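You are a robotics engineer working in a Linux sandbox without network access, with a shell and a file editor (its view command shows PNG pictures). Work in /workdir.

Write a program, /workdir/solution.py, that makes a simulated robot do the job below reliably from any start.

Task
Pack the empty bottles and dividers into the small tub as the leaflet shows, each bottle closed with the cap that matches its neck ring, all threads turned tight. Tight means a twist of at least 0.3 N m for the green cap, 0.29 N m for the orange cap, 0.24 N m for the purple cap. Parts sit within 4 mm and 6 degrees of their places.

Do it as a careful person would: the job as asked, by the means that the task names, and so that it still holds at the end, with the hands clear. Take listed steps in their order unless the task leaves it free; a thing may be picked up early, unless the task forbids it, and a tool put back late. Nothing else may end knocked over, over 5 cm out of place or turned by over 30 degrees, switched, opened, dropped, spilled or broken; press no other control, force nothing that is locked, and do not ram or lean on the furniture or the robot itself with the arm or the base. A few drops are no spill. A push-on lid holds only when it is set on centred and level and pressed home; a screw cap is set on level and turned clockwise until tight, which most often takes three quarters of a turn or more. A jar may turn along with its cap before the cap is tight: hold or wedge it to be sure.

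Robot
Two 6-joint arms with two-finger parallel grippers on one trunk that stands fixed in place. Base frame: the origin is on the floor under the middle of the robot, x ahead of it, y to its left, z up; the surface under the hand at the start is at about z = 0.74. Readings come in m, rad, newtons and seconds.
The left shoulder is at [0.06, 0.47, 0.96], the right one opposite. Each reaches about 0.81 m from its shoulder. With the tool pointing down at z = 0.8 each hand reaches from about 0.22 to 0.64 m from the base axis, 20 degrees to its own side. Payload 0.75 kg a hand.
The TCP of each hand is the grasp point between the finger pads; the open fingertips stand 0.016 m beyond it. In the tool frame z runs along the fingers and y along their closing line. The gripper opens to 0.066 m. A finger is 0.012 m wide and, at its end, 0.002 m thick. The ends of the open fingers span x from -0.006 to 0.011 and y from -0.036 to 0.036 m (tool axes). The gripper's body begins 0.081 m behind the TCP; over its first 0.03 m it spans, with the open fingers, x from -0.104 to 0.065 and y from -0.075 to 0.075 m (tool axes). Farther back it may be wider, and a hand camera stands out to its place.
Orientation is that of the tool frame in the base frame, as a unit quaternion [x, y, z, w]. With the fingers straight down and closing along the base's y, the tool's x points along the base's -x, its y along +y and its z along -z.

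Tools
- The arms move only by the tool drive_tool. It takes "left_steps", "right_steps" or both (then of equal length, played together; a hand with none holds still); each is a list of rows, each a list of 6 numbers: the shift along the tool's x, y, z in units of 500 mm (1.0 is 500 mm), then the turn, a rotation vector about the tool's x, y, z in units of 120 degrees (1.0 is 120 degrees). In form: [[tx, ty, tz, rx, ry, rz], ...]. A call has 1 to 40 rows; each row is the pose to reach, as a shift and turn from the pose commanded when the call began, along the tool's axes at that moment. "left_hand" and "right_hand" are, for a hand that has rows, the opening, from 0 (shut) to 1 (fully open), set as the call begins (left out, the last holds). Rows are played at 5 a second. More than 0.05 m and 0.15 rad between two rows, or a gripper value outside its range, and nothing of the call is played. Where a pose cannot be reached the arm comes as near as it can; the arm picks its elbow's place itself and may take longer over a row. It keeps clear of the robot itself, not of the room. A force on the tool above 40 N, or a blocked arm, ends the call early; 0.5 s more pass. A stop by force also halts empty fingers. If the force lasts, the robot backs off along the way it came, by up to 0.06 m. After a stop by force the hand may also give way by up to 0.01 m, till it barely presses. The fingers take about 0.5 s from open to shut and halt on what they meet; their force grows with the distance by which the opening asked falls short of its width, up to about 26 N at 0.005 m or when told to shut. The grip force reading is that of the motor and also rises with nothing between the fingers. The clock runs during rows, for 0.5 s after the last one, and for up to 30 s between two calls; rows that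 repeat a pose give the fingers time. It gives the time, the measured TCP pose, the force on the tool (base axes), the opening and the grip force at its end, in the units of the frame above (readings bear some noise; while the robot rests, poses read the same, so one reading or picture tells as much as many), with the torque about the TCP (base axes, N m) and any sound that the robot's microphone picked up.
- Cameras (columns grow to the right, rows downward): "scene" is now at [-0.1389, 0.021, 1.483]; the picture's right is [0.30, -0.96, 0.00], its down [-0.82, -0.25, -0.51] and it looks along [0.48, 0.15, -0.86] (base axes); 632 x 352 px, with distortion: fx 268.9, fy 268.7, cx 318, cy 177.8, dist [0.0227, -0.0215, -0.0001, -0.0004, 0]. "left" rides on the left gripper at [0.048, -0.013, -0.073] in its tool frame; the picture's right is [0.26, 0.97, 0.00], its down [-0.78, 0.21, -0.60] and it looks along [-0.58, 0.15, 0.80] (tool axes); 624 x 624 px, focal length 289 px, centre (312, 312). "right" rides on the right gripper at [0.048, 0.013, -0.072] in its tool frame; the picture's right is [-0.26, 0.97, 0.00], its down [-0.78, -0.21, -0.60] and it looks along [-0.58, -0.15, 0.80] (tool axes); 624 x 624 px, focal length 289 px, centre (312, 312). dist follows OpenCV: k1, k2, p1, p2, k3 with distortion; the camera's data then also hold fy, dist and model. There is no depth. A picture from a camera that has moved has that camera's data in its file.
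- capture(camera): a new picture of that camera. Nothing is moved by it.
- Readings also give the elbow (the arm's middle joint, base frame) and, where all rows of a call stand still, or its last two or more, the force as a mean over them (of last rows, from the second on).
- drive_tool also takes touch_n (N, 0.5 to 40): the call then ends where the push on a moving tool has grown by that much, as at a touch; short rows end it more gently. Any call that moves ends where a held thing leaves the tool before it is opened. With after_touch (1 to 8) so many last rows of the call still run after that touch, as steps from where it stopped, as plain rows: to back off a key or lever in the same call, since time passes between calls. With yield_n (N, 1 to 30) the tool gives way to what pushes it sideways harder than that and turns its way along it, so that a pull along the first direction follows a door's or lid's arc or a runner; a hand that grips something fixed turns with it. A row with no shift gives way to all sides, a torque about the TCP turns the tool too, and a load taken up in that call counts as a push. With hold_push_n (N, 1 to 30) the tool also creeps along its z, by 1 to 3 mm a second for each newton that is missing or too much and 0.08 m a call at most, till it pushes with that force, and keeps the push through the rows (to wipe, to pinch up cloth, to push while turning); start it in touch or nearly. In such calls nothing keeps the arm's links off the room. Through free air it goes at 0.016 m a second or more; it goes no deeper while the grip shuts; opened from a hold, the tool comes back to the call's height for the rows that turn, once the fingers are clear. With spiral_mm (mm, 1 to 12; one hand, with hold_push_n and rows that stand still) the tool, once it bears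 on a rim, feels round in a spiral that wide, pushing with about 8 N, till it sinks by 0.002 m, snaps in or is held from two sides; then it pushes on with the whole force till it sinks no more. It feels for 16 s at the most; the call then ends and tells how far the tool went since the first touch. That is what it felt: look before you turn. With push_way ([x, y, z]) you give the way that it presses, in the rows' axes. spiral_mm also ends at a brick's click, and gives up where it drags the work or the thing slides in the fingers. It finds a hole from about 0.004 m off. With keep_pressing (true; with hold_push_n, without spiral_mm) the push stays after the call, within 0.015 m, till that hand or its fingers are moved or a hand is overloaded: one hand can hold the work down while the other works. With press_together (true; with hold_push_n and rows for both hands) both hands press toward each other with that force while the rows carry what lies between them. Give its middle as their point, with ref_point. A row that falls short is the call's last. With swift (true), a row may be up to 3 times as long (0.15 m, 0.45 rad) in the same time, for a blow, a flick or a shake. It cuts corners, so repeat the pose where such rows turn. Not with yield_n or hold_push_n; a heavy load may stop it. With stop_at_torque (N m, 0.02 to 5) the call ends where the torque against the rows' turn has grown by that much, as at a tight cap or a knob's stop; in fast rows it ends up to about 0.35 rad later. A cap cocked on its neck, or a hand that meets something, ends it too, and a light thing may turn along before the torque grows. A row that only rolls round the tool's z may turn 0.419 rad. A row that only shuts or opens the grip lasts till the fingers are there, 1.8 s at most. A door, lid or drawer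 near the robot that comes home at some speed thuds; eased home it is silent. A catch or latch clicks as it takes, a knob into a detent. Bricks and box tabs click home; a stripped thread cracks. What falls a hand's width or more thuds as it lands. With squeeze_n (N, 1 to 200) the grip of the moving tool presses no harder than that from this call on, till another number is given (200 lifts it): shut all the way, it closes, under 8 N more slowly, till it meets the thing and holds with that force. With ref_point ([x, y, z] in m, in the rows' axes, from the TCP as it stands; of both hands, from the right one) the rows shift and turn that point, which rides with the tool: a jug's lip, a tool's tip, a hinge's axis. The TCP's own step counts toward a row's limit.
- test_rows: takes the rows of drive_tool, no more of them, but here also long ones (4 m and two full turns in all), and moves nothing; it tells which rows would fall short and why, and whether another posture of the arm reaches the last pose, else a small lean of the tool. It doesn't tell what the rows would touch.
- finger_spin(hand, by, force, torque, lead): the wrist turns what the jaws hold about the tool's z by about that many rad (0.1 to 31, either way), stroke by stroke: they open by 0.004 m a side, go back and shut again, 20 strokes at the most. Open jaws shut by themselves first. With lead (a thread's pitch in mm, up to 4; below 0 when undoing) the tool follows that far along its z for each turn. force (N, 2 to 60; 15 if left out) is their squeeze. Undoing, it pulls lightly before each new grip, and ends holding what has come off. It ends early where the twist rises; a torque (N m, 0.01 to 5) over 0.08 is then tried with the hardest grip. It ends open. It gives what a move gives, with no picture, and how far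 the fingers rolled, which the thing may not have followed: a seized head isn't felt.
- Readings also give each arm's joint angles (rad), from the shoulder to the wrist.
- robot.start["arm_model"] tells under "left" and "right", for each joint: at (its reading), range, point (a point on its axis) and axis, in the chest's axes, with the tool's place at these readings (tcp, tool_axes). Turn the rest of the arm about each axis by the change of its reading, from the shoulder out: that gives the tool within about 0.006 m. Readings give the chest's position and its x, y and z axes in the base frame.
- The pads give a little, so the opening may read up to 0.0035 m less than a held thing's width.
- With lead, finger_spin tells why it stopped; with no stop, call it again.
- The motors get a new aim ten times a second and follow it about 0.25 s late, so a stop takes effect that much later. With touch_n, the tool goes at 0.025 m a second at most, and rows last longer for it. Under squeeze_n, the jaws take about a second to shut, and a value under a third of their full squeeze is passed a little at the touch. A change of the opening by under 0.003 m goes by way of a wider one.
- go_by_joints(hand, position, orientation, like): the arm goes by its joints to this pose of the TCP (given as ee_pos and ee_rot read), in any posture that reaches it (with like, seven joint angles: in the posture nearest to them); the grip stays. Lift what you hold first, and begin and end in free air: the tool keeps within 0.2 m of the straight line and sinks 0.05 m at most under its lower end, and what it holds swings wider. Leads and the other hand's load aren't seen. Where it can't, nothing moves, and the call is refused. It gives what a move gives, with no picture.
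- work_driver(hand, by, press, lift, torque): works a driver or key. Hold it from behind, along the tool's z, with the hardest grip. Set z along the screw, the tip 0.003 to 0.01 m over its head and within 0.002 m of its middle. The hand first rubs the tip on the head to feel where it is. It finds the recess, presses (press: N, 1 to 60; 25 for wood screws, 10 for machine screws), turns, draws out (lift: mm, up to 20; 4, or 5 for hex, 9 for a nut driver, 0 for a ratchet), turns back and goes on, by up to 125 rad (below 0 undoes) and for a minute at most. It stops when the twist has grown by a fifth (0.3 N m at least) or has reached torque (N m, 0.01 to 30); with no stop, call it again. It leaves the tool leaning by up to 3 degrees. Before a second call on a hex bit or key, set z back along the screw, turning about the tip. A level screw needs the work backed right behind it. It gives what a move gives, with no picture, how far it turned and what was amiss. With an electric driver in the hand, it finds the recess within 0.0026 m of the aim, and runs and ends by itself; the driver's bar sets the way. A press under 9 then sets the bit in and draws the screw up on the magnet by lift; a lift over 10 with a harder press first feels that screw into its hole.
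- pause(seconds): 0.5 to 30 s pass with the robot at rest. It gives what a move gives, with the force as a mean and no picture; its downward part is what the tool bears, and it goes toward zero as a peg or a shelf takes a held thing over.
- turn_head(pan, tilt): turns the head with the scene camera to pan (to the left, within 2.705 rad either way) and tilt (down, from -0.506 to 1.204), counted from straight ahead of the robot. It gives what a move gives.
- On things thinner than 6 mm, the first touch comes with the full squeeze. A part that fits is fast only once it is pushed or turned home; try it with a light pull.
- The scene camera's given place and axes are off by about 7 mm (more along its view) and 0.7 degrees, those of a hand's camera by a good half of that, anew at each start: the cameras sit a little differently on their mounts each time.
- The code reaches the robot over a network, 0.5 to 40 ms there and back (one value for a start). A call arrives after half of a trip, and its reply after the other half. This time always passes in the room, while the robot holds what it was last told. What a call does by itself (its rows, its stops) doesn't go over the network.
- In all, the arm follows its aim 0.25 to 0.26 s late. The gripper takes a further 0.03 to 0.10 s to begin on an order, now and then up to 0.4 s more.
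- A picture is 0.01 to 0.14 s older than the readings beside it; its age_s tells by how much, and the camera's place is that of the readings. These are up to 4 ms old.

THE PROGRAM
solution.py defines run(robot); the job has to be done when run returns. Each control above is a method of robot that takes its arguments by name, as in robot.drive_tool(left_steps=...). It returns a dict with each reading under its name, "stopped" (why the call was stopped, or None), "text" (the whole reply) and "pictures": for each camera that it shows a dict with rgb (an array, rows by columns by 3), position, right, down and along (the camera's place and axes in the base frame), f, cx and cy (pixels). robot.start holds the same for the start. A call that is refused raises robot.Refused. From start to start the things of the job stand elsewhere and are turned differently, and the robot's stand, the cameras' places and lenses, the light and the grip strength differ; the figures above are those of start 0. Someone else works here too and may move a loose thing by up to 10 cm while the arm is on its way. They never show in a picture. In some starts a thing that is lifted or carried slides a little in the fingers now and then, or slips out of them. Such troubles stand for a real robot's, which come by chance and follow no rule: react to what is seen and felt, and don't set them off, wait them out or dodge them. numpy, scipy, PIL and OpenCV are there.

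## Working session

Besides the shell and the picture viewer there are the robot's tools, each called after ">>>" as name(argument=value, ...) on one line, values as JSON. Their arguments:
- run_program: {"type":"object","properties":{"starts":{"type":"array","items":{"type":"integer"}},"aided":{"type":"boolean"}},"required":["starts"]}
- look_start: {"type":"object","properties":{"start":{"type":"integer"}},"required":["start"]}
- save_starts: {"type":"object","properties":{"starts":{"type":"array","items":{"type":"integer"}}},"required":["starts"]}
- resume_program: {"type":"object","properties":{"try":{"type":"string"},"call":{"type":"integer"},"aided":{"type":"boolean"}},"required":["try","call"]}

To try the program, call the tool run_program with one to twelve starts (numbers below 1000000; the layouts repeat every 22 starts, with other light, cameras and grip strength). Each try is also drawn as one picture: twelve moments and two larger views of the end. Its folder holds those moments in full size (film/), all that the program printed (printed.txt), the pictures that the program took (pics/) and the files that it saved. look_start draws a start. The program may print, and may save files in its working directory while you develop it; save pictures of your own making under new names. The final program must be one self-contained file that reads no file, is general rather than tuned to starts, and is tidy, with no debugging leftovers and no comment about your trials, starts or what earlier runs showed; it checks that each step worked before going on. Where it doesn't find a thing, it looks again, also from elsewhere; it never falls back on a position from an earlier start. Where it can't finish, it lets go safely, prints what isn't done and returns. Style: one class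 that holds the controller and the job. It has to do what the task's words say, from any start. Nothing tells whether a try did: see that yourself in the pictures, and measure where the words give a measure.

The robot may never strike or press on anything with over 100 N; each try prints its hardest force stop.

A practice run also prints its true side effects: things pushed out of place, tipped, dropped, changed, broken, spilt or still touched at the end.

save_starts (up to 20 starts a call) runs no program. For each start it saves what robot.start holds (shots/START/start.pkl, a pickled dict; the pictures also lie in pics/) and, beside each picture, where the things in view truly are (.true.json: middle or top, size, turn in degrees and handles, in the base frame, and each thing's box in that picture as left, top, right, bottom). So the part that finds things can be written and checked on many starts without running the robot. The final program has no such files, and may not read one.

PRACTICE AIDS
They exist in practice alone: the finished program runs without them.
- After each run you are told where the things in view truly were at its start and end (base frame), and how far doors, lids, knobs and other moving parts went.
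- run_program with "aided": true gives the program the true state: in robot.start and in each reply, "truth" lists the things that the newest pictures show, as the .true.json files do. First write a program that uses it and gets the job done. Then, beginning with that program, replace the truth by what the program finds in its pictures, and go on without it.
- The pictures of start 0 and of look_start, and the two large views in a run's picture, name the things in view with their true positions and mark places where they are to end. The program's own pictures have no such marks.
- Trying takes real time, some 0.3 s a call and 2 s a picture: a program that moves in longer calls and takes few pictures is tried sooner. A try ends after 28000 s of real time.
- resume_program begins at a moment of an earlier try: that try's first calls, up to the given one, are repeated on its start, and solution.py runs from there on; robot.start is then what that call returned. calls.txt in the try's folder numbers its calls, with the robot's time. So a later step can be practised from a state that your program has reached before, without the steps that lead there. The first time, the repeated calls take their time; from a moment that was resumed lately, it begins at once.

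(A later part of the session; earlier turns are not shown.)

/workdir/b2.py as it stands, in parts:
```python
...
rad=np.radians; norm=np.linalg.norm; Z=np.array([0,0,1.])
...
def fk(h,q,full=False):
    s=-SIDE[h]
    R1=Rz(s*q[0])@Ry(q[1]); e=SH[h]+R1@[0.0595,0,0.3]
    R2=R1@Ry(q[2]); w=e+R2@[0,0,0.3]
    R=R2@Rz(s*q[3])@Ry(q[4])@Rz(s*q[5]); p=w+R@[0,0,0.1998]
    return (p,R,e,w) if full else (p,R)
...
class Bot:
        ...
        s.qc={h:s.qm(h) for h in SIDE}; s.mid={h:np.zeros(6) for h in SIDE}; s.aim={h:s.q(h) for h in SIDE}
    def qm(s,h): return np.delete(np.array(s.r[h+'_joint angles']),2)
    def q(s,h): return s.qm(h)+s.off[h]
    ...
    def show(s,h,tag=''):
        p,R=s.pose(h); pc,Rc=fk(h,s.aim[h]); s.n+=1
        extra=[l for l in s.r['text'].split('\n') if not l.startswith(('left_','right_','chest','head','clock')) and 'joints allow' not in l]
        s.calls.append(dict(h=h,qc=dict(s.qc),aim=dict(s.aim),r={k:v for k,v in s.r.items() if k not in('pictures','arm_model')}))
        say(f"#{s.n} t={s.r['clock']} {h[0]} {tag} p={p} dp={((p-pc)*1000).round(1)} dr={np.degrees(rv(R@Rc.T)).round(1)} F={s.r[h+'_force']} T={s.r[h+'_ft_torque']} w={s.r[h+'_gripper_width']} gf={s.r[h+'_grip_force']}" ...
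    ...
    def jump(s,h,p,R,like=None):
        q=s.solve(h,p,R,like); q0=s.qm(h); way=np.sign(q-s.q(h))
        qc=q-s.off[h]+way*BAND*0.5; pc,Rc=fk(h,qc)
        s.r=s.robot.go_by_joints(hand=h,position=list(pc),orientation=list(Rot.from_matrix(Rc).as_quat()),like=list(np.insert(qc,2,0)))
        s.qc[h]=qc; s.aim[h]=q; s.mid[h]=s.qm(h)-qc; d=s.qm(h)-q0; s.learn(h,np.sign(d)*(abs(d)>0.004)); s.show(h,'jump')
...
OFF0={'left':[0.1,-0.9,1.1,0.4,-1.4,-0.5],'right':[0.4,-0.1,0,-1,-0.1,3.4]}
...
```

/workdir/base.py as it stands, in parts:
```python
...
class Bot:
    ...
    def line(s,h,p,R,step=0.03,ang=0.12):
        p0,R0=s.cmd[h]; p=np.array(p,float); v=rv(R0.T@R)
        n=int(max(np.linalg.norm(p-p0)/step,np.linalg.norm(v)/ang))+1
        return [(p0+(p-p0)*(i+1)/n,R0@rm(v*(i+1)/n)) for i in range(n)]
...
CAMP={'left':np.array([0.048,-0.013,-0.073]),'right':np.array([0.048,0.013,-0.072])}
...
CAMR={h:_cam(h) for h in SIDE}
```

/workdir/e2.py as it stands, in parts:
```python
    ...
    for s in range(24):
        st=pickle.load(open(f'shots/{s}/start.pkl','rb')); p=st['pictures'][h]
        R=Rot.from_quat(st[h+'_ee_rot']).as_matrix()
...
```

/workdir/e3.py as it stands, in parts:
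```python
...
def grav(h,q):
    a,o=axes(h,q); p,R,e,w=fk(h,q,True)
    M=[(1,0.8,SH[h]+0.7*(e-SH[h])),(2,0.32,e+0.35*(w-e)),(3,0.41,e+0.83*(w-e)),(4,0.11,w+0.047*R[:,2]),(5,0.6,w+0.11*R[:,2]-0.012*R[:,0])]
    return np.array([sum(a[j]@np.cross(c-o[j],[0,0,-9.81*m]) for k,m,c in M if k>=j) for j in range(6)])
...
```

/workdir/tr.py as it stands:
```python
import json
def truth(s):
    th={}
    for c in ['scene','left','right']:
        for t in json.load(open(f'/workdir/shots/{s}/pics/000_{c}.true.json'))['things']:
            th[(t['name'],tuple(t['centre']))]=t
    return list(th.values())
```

View /workdir/v/a.png

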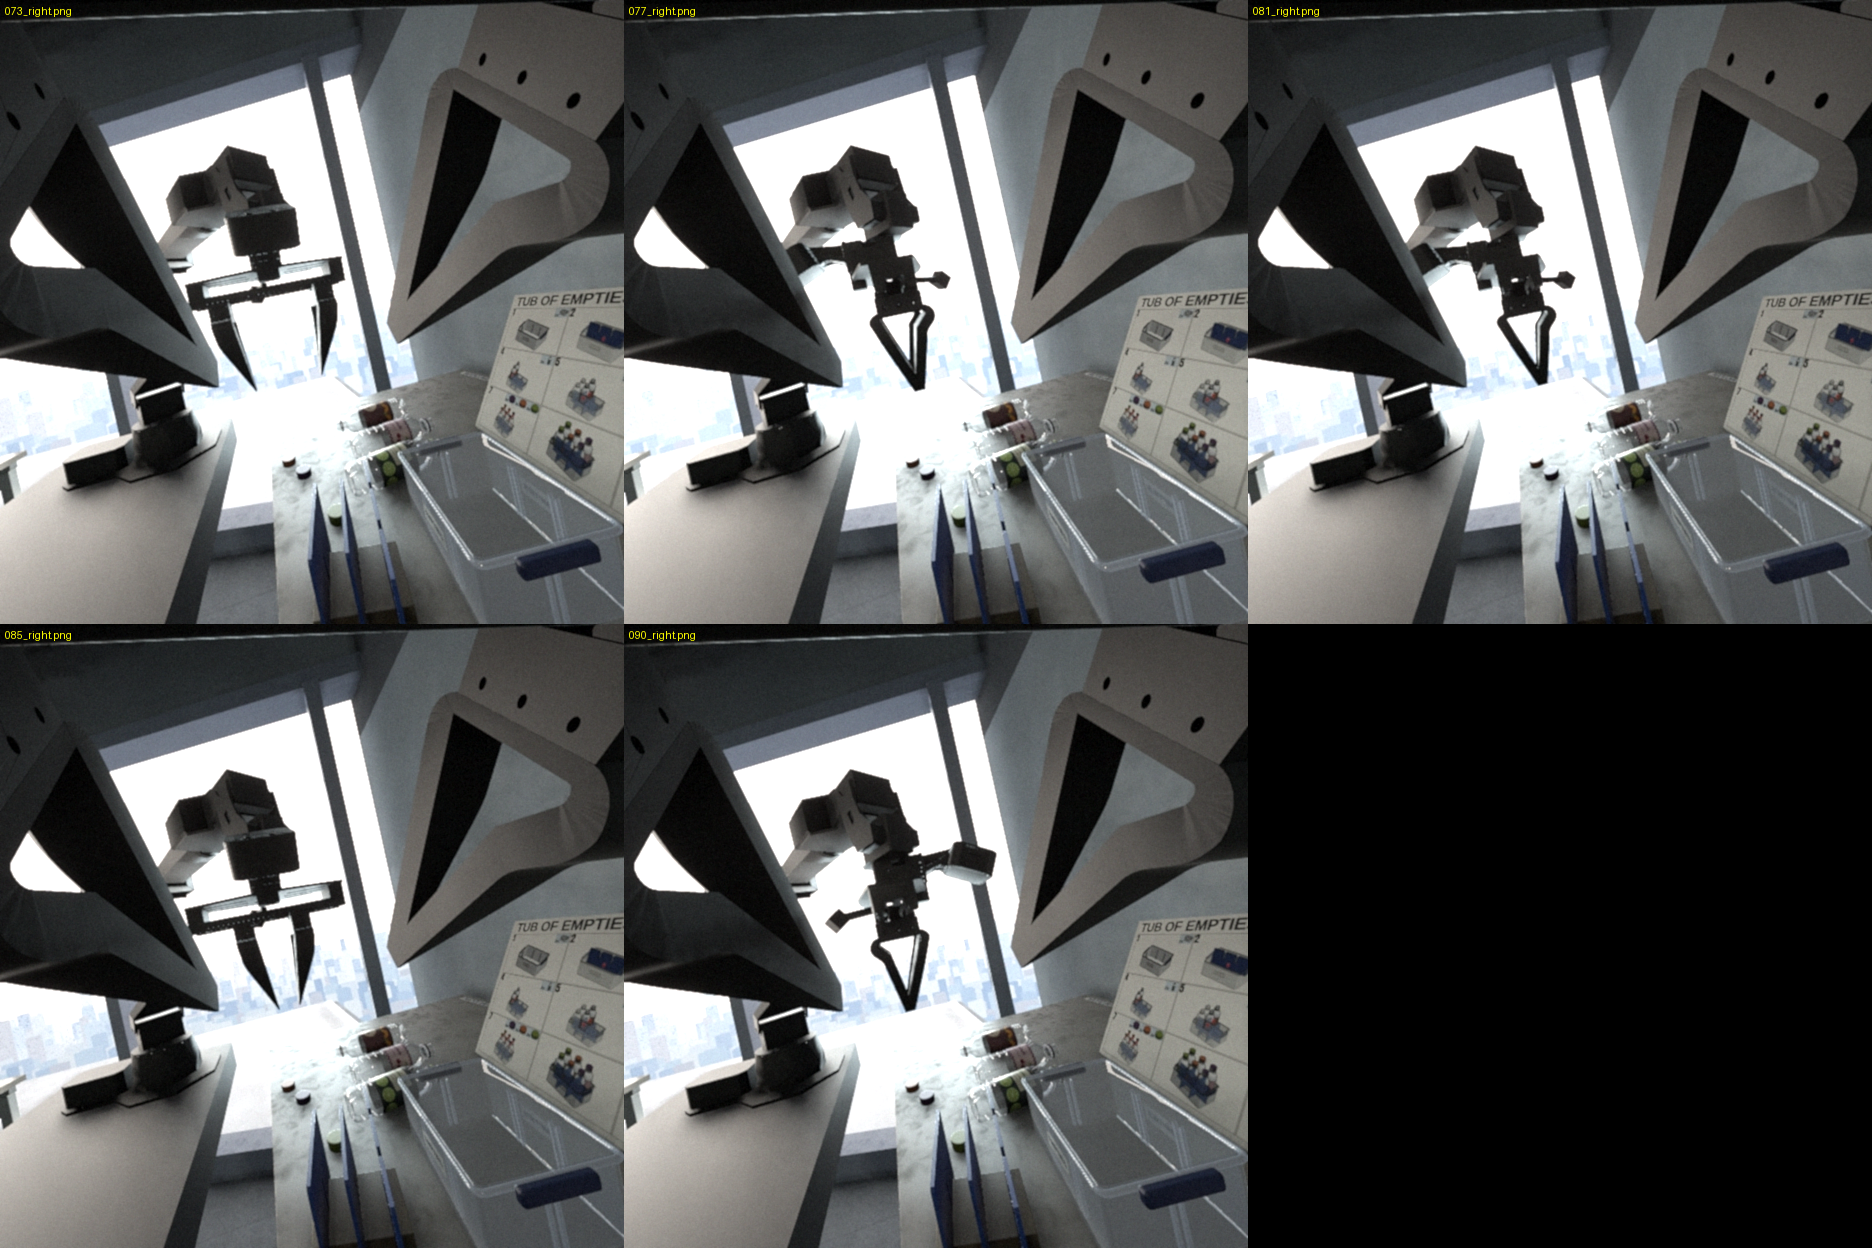

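```bash
cd /workdir; cat > e7.py <<'E'
from b2 import *
from base import CAMP,CAMR
L=pickle.load(open('runs/014_start0/log.pkl','rb'))
def pose(l,h): 
    q=np.delete(np.array(l['r'][h+'_joint angles']),2)+rad(OFF0[h]); return fk(h,q)
out=[]
for i,plane in((0,'yz'),(6,'yz'),(4,'xz'),(8,'xz')):
    l=L[i]; p,R=pose(l,'left'); pr,Rr=pose(l,'right'); c=pr+Rr@CAMP['right']; Rc=Rr@CAMR['right']
    a,z=np.meshgrid(np.arange(-0.12,0.12,0.0005),np.arange(-0.23,0.03,0.0005))
    side=np.sign((c-p)@R[:,1])*0.015
    X=np.stack([0*a,a,z],-1) if plane=='yz' else np.stack([a,0*a+side,z],-1)
    Y=(X@R.T+p-c)@Rc; u=(Y[...,:2]/Y[...,2:]*289.2+311.5).astype(np.float32)
    im=cv2.remap(l['pic']['rgb'][...,::-1],u[...,0],u[...,1],cv2.INTER_CUBIC); im=(255*(im/255.)**0.6).astype(np.uint8)
    for k in range(-120,121,20): cv2.line(im,((k+120)*2,0),((k+120)*2,520),(0,0,255) if k==0 else (0,200,0)); cv2.putText(im,str(k),((k+120)*2+1,10),0,0.35,(255,0,0))
    for k in range(-220,30,20): cv2.line(im,(0,(k+230)*2),(480,(k+230)*2),(0,0,255) if k==0 else (0,200,0)); cv2.putText(im,str(k),(1,(k+230)*2-1),0,0.35,(255,0,0))
    out.append(im); print(plane,l['r']['left_gripper_width'],R.T@(c-p))
cv2.imwrite('v/a.png',np.hstack(out))
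E
python3 e7.py
```

```text
yz 0.066 [-0.2872 -0.0138 -0.0568]
yz 0.0198 [-0.2859 -0.0137 -0.0578]
xz 0.0198 [-0.015   0.2846 -0.0551]
xz 0.0198 [ 0.0111 -0.2839 -0.0551]
```

View /workdir/v/a.png

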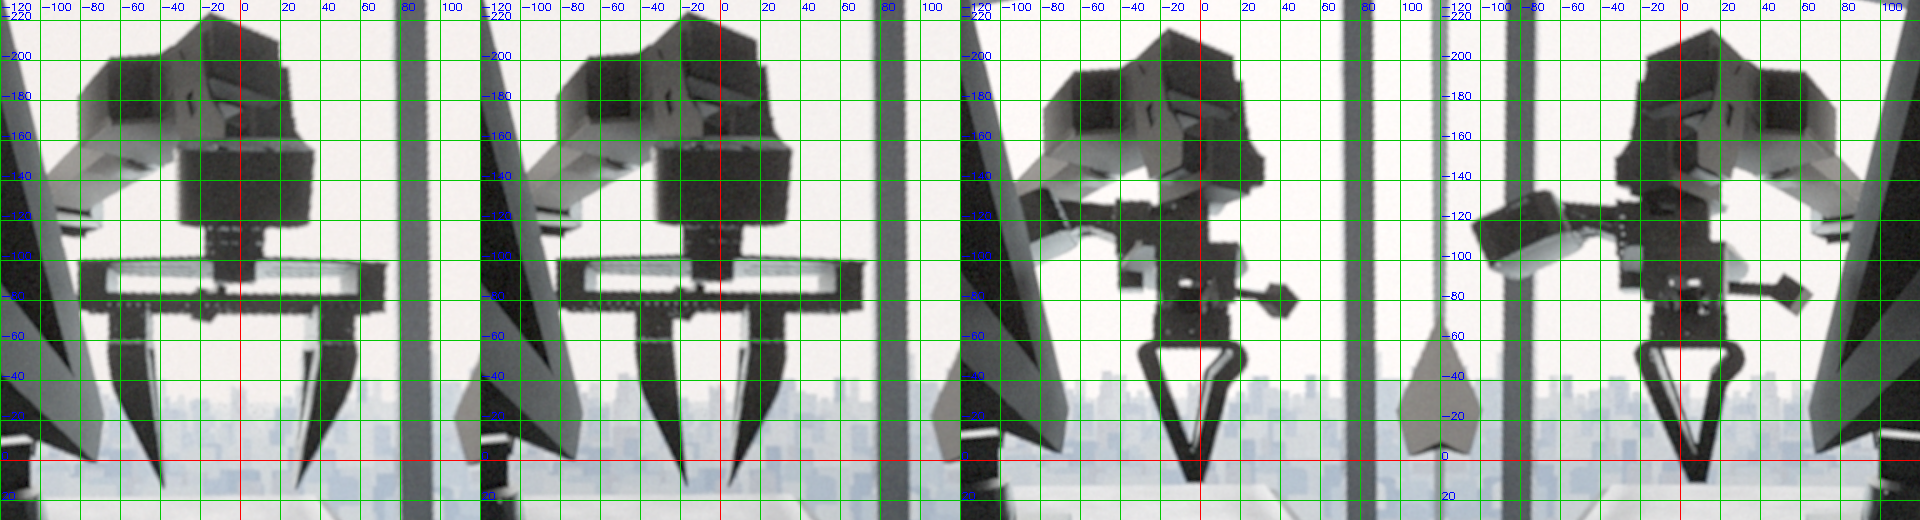

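```bash
cd /workdir
cat > e8.py <<'E'
import pickle,cv2,numpy as np
from tr import truth
out=[]
for s in (0,3,4,6,8,12,14,15,17,18,19,21):
    p=pickle.load(open(f'shots/{s}/start.pkl','rb'))['pictures']['scene']
    x,y=np.meshgrid(np.arange(1.05,0.1,-0.003),np.arange(0.95,-0.95,-0.003),indexing='ij')
    X=np.stack([x,y,0*x+0.74],-1).reshape(-1,3)-p['position']; R=np.array([p['right'],p['down'],p['along']])
    u=cv2.projectPoints(X@R.T,np.zeros(3),np.zeros(3),np.array([[p['f'],0,p['cx']],[0,p.get('fy',p['f']),p['cy']],[0,0,1]]),np.array(p['dist'],float))[0].reshape(*x.shape,2).astype(np.float32)
    im=cv2.remap(p['rgb'][...,::-1],u[...,0]-.5,u[...,1]-.5,cv2.INTER_CUBIC); im=cv2.convertScaleAbs(im,alpha=1.3)
    for k in np.arange(-0.8,0.9,0.2): j=int((0.95-k)/0.003); cv2.line(im,(j,0),(j,400),(0,255,255)); cv2.putText(im,'%.1f'%k,(j+1,310),0,0.35,(0,255,255))
    for k in (0.2,0.4,0.6,0.8): i=int((1.05-k)/0.003); cv2.line(im,(0,i),(700,i),(0,255,255))
    cv2.putText(im,str(s),(5,20),0,0.7,(0,0,255),2); out.append(im)
cv2.imwrite('v/a.png',np.vstack([np.hstack(out[i:i+3]) for i in range(0,12,3)]))
E
python3 e8.py; python3 e3.py
```

```text
0 left 23 off [ 0.1 -0.9  1.1  0.4 -1.4 -0.5] cam [-0.1 -0.3  0. ] [-3.8 -5.1  5.6] flex [0. 0. 0. 0.] rms deg [0.26 0.21 0.42] mm [1.1 1.3 1.3]
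0 left 23 off [ 0.1 -1.6  2.4  0.4 -1.4 -0.5] cam [-0.1 -0.3  0. ] [-4.1 -5.1  6.1] flex [ 0.09 -0.38  0.88  0.62] rms deg [0.31 0.24 0.38] mm [1.1 1.3 0.8]
0 right 20 off [ 0.4 -0.1  0.  -1.  -0.1  3.4] cam [ 0.3 -0.1  0. ] [ 5.   1.1 -5.4] flex [0. 0. 0. 0.] rms deg [0.18 0.14 0.16] mm [0.8 0.7 0.6]
0 right 20 off [ 0.4  0.   0.8 -1.  -0.1  3.4] cam [ 0.3 -0.1  0. ] [ 5.   1.1 -5.7] flex [-0.01 -0.22  0.33  0.07] rms deg [0.19 0.16 0.14] mm [0.7 0.7 0.5]
9 left 22 off [ 0.5  0.2 -0.2 -1.3  0.2 -2.3] cam [-0.2  0.  -0. ] [ 2.1 -0.   2.4] flex [0. 0. 0. 0.] rms deg [0.08 0.18 0.1 ] mm [0.8 0.6 0.6]
9 left 22 off [ 0.5  0.2 -0.6 -1.3  0.2 -2.3] cam [-0.2  0.  -0. ] [ 2.1 -0.1  2.4] flex [ 0.    0.09  0.13 -0.  ] rms deg [0.07 0.18 0.1 ] mm [0.8 0.6 0.6]
9 right 16 off [-0.4  0.6 -0.8  0.2  1.2  2. ] cam [-0.1  0.4 -0. ] [2.4 2.4 1.2] flex [0. 0. 0. 0.] rms deg [0.09 0.41 0.32] mm [0.6 1.  0.9]
9 right 16 off [-0.4  1.   0.9  0.2  1.3  2. ] cam [-0.1  0.2 -0. ] [2.2 2.4 0.7] flex [-0.04 -0.5  -0.   -1.12] rms deg [0.13 0.32 0.29] mm [0.7 1.1 0.7]
```

View /workdir/v/a.png

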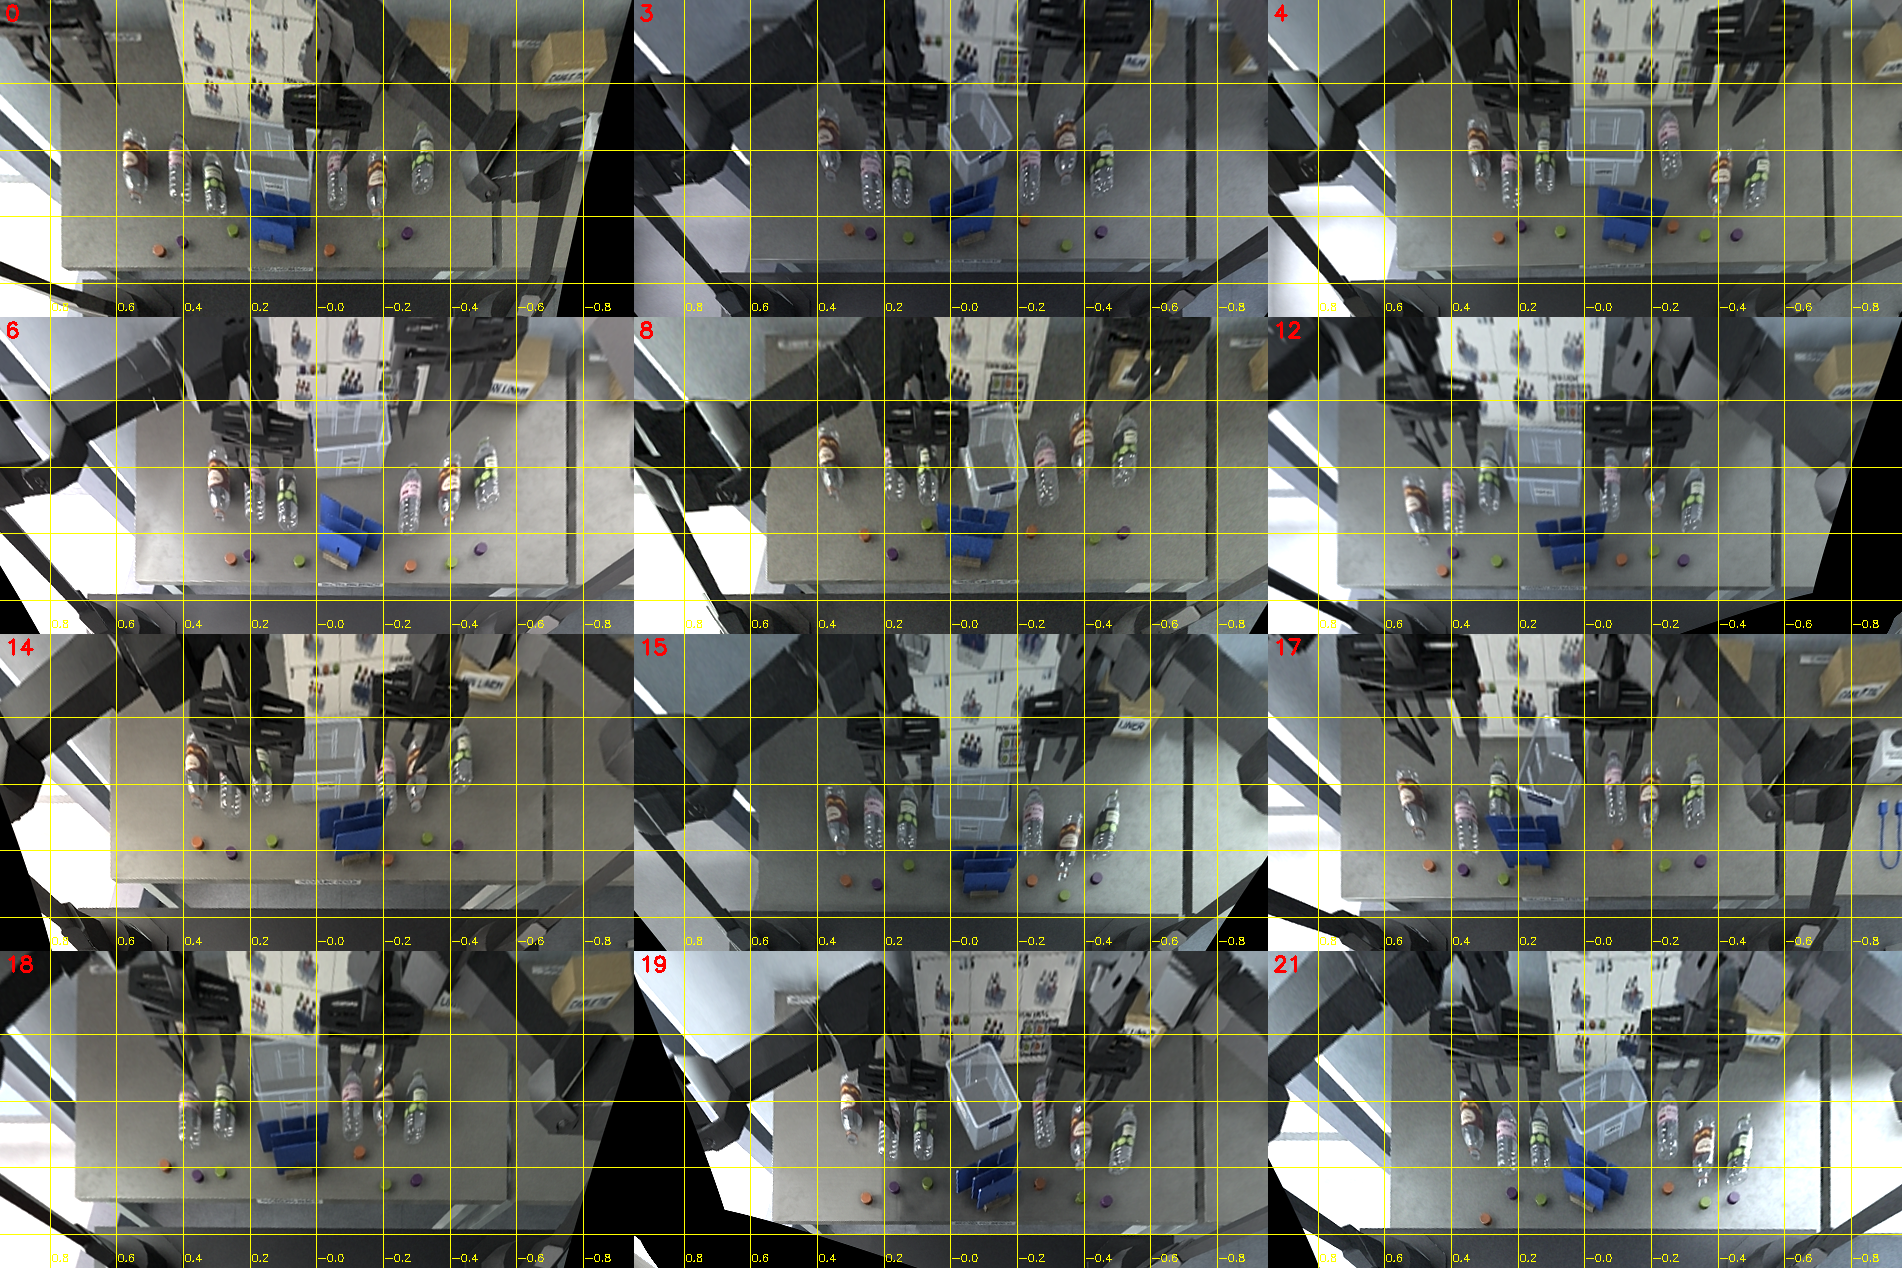

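```bash
cd /workdir
cat > e6.py <<'E'
from b2 import *
from e3 import grav
np.set_printoptions(precision=1,suppress=True,linewidth=220)
D=[d for st in(0,9,5) for d in pickle.load(open(f'runs/014_start{st}/lag.pkl','rb')) if not d['st'] and abs(d['m']-d['c']).max()<0.08 and abs(d['c'][4])>0.5]
R={}
for j in range(6):
    E=[d for d in D if abs(d['m'][j]-d['m0'][j])>0.01]
    g=np.array([grav(d['h'],d['m'])[j] for d in E]); s=np.array([np.sign(d['m'][j]-d['m0'][j]) for d in E]); e=np.array([d['m'][j]-d['c'][j] for d in E])*1e3
    big=np.array([abs(d['m'][j]-d['m0'][j])/(d['n']*0.2) for d in E]); hold=np.array([d['hold'] for d in E])
    A=np.c_[np.ones(len(E)),s,g,s*abs(g),s*big*(1-hold),s*big*hold]
    x=np.linalg.lstsq(A,e,rcond=None)[0]; print('j',j,len(E),x,'rms',(e-A@x).std().round(1))
L=pickle.load(open(f'runs/014_start0/lag.pkl','rb'))
for d in L[0:90:6]: print(d['c'][4].round(2),(d['m']-d['c'])*1e3,np.sign(d['m']-d['m0']))
print([ (d['c0'],d['c'],d['m'],d['text'][:300]) for d in L if abs(d['m']-d['c']).max()>0.08])
E
python3 e6.py
```

```text
j 0 201 [ 0.3 -2.9  0.   0.  -4.2 -3.1] rms 2.7
j 1 174 [  3.1  -8.3   3.   -1.7 -18.8  -5.1] rms 2.5
j 2 189 [  1.3  -6.2   1.6  -0.5 -13.9 -13.7] rms 2.5
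j 3 201 [ -0.7  -1.2  15.5  -0.2 -18.9 -37. ] rms 4.9
j 4 194 [ -0.2  -4.3   7.6   3.2 -16.6 -20.2] rms 3.4
j 5 206 [  0.   -1.5  27.5  13.9 -31.7 -34.9] rms 5.8
0.85 [  0.7   2.9  -3.1   8.    5.3 -10.7] [-1.  1.  1. -1. -1.  1.]
0.78 [ -4.5  15.1  -1.1  18.5  -0.8 -19.3] [ 1. -1.  1. -1. -1.  1.]
-0.16 [ -0.7  -2.9  18.3  29.1   0.2 -27.9] [-1.  1. -1. -1. -1.  1.]
-0.74 [ 3.3 33.4 13.3  1.2  0.5 -0.9] [-1. -1. -1. -1. -1. -1.]
-1.0 [-3.  -2.3 16.  -3.6  0.7 -5.3] [ 1.  1. -1.  1. -1.  1.]
-0.71 [ 1.  25.  -2.3 -9.  -7.8  3.4] [-1. -1.  1.  1.  1. -1.]
-1.24 [-1.  -3.1 16.1  4.5  3.4 -7.4] [ 1.  1. -1. -1. -1.  1.]
-0.74 [-1.2  1.3  1.3 -0.9 -9.6 -0.7] [ 1.  1.  1. -1.  1.  1.]
-0.59 [  2.1  30.2   0.  -10.3  -0.9   2.9] [-1. -1.  1.  1.  1. -1.]
-0.44 [  1.9   0.1  13.  -15.1  -2.3   7.1] [-1.  1. -1.  1.  1.  1.]
-0.74 [-4.8  2.7 14.2 -5.8 -4.7 -0.6] [-1.  1. -1. -1. -1.  1.]
-0.06 [ -1.6  29.7  -2.4  94.7  -4.  -95.6] [ 1. -1.  1.  1.  1.  1.]
0.5 [-3.8  0.8 13.3  6.5 -6.2 -8.4] [ 1.  1. -1.  1.  1. -1.]
-0.58 [ 7.1 27.9 -1.5  3.2 15.7  1.5] [-1. -1.  1.  1. -1. -1.]
0.5 [ -2.9  -2.   19.8  -9.1 -10.    8.6] [ 1.  1. -1.  1.  1.  1.]
[(array([-0.5,  0.1,  2.1, -1.4, -0.9,  0.7]), array([ 0.4, -0.5,  2.7, -1.3, -0.1,  1.5]), array([ 0.4, -0.5,  2.7, -1.2, -0.1,  1.4]), 'clock: 155.4\nleft_ee_pos: [0.3467, 0.3284, 0.9554]\nleft_ee_rot: [0.119, 0.883, -0.16, 0.425]\nleft_force: [11.8, -0.5, 1.0]\nleft_ft_torque: [-0.27, 0.0, -0.27]\nleft_gripper_width: 0.066\nleft_grip_force: 0.1\nleft_joint angles: [0.421, -0.459, 0.0, 2.683, -1.239, -0.065, 1.421]\nleft_elbow: [-0.0129, 0.')]
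```

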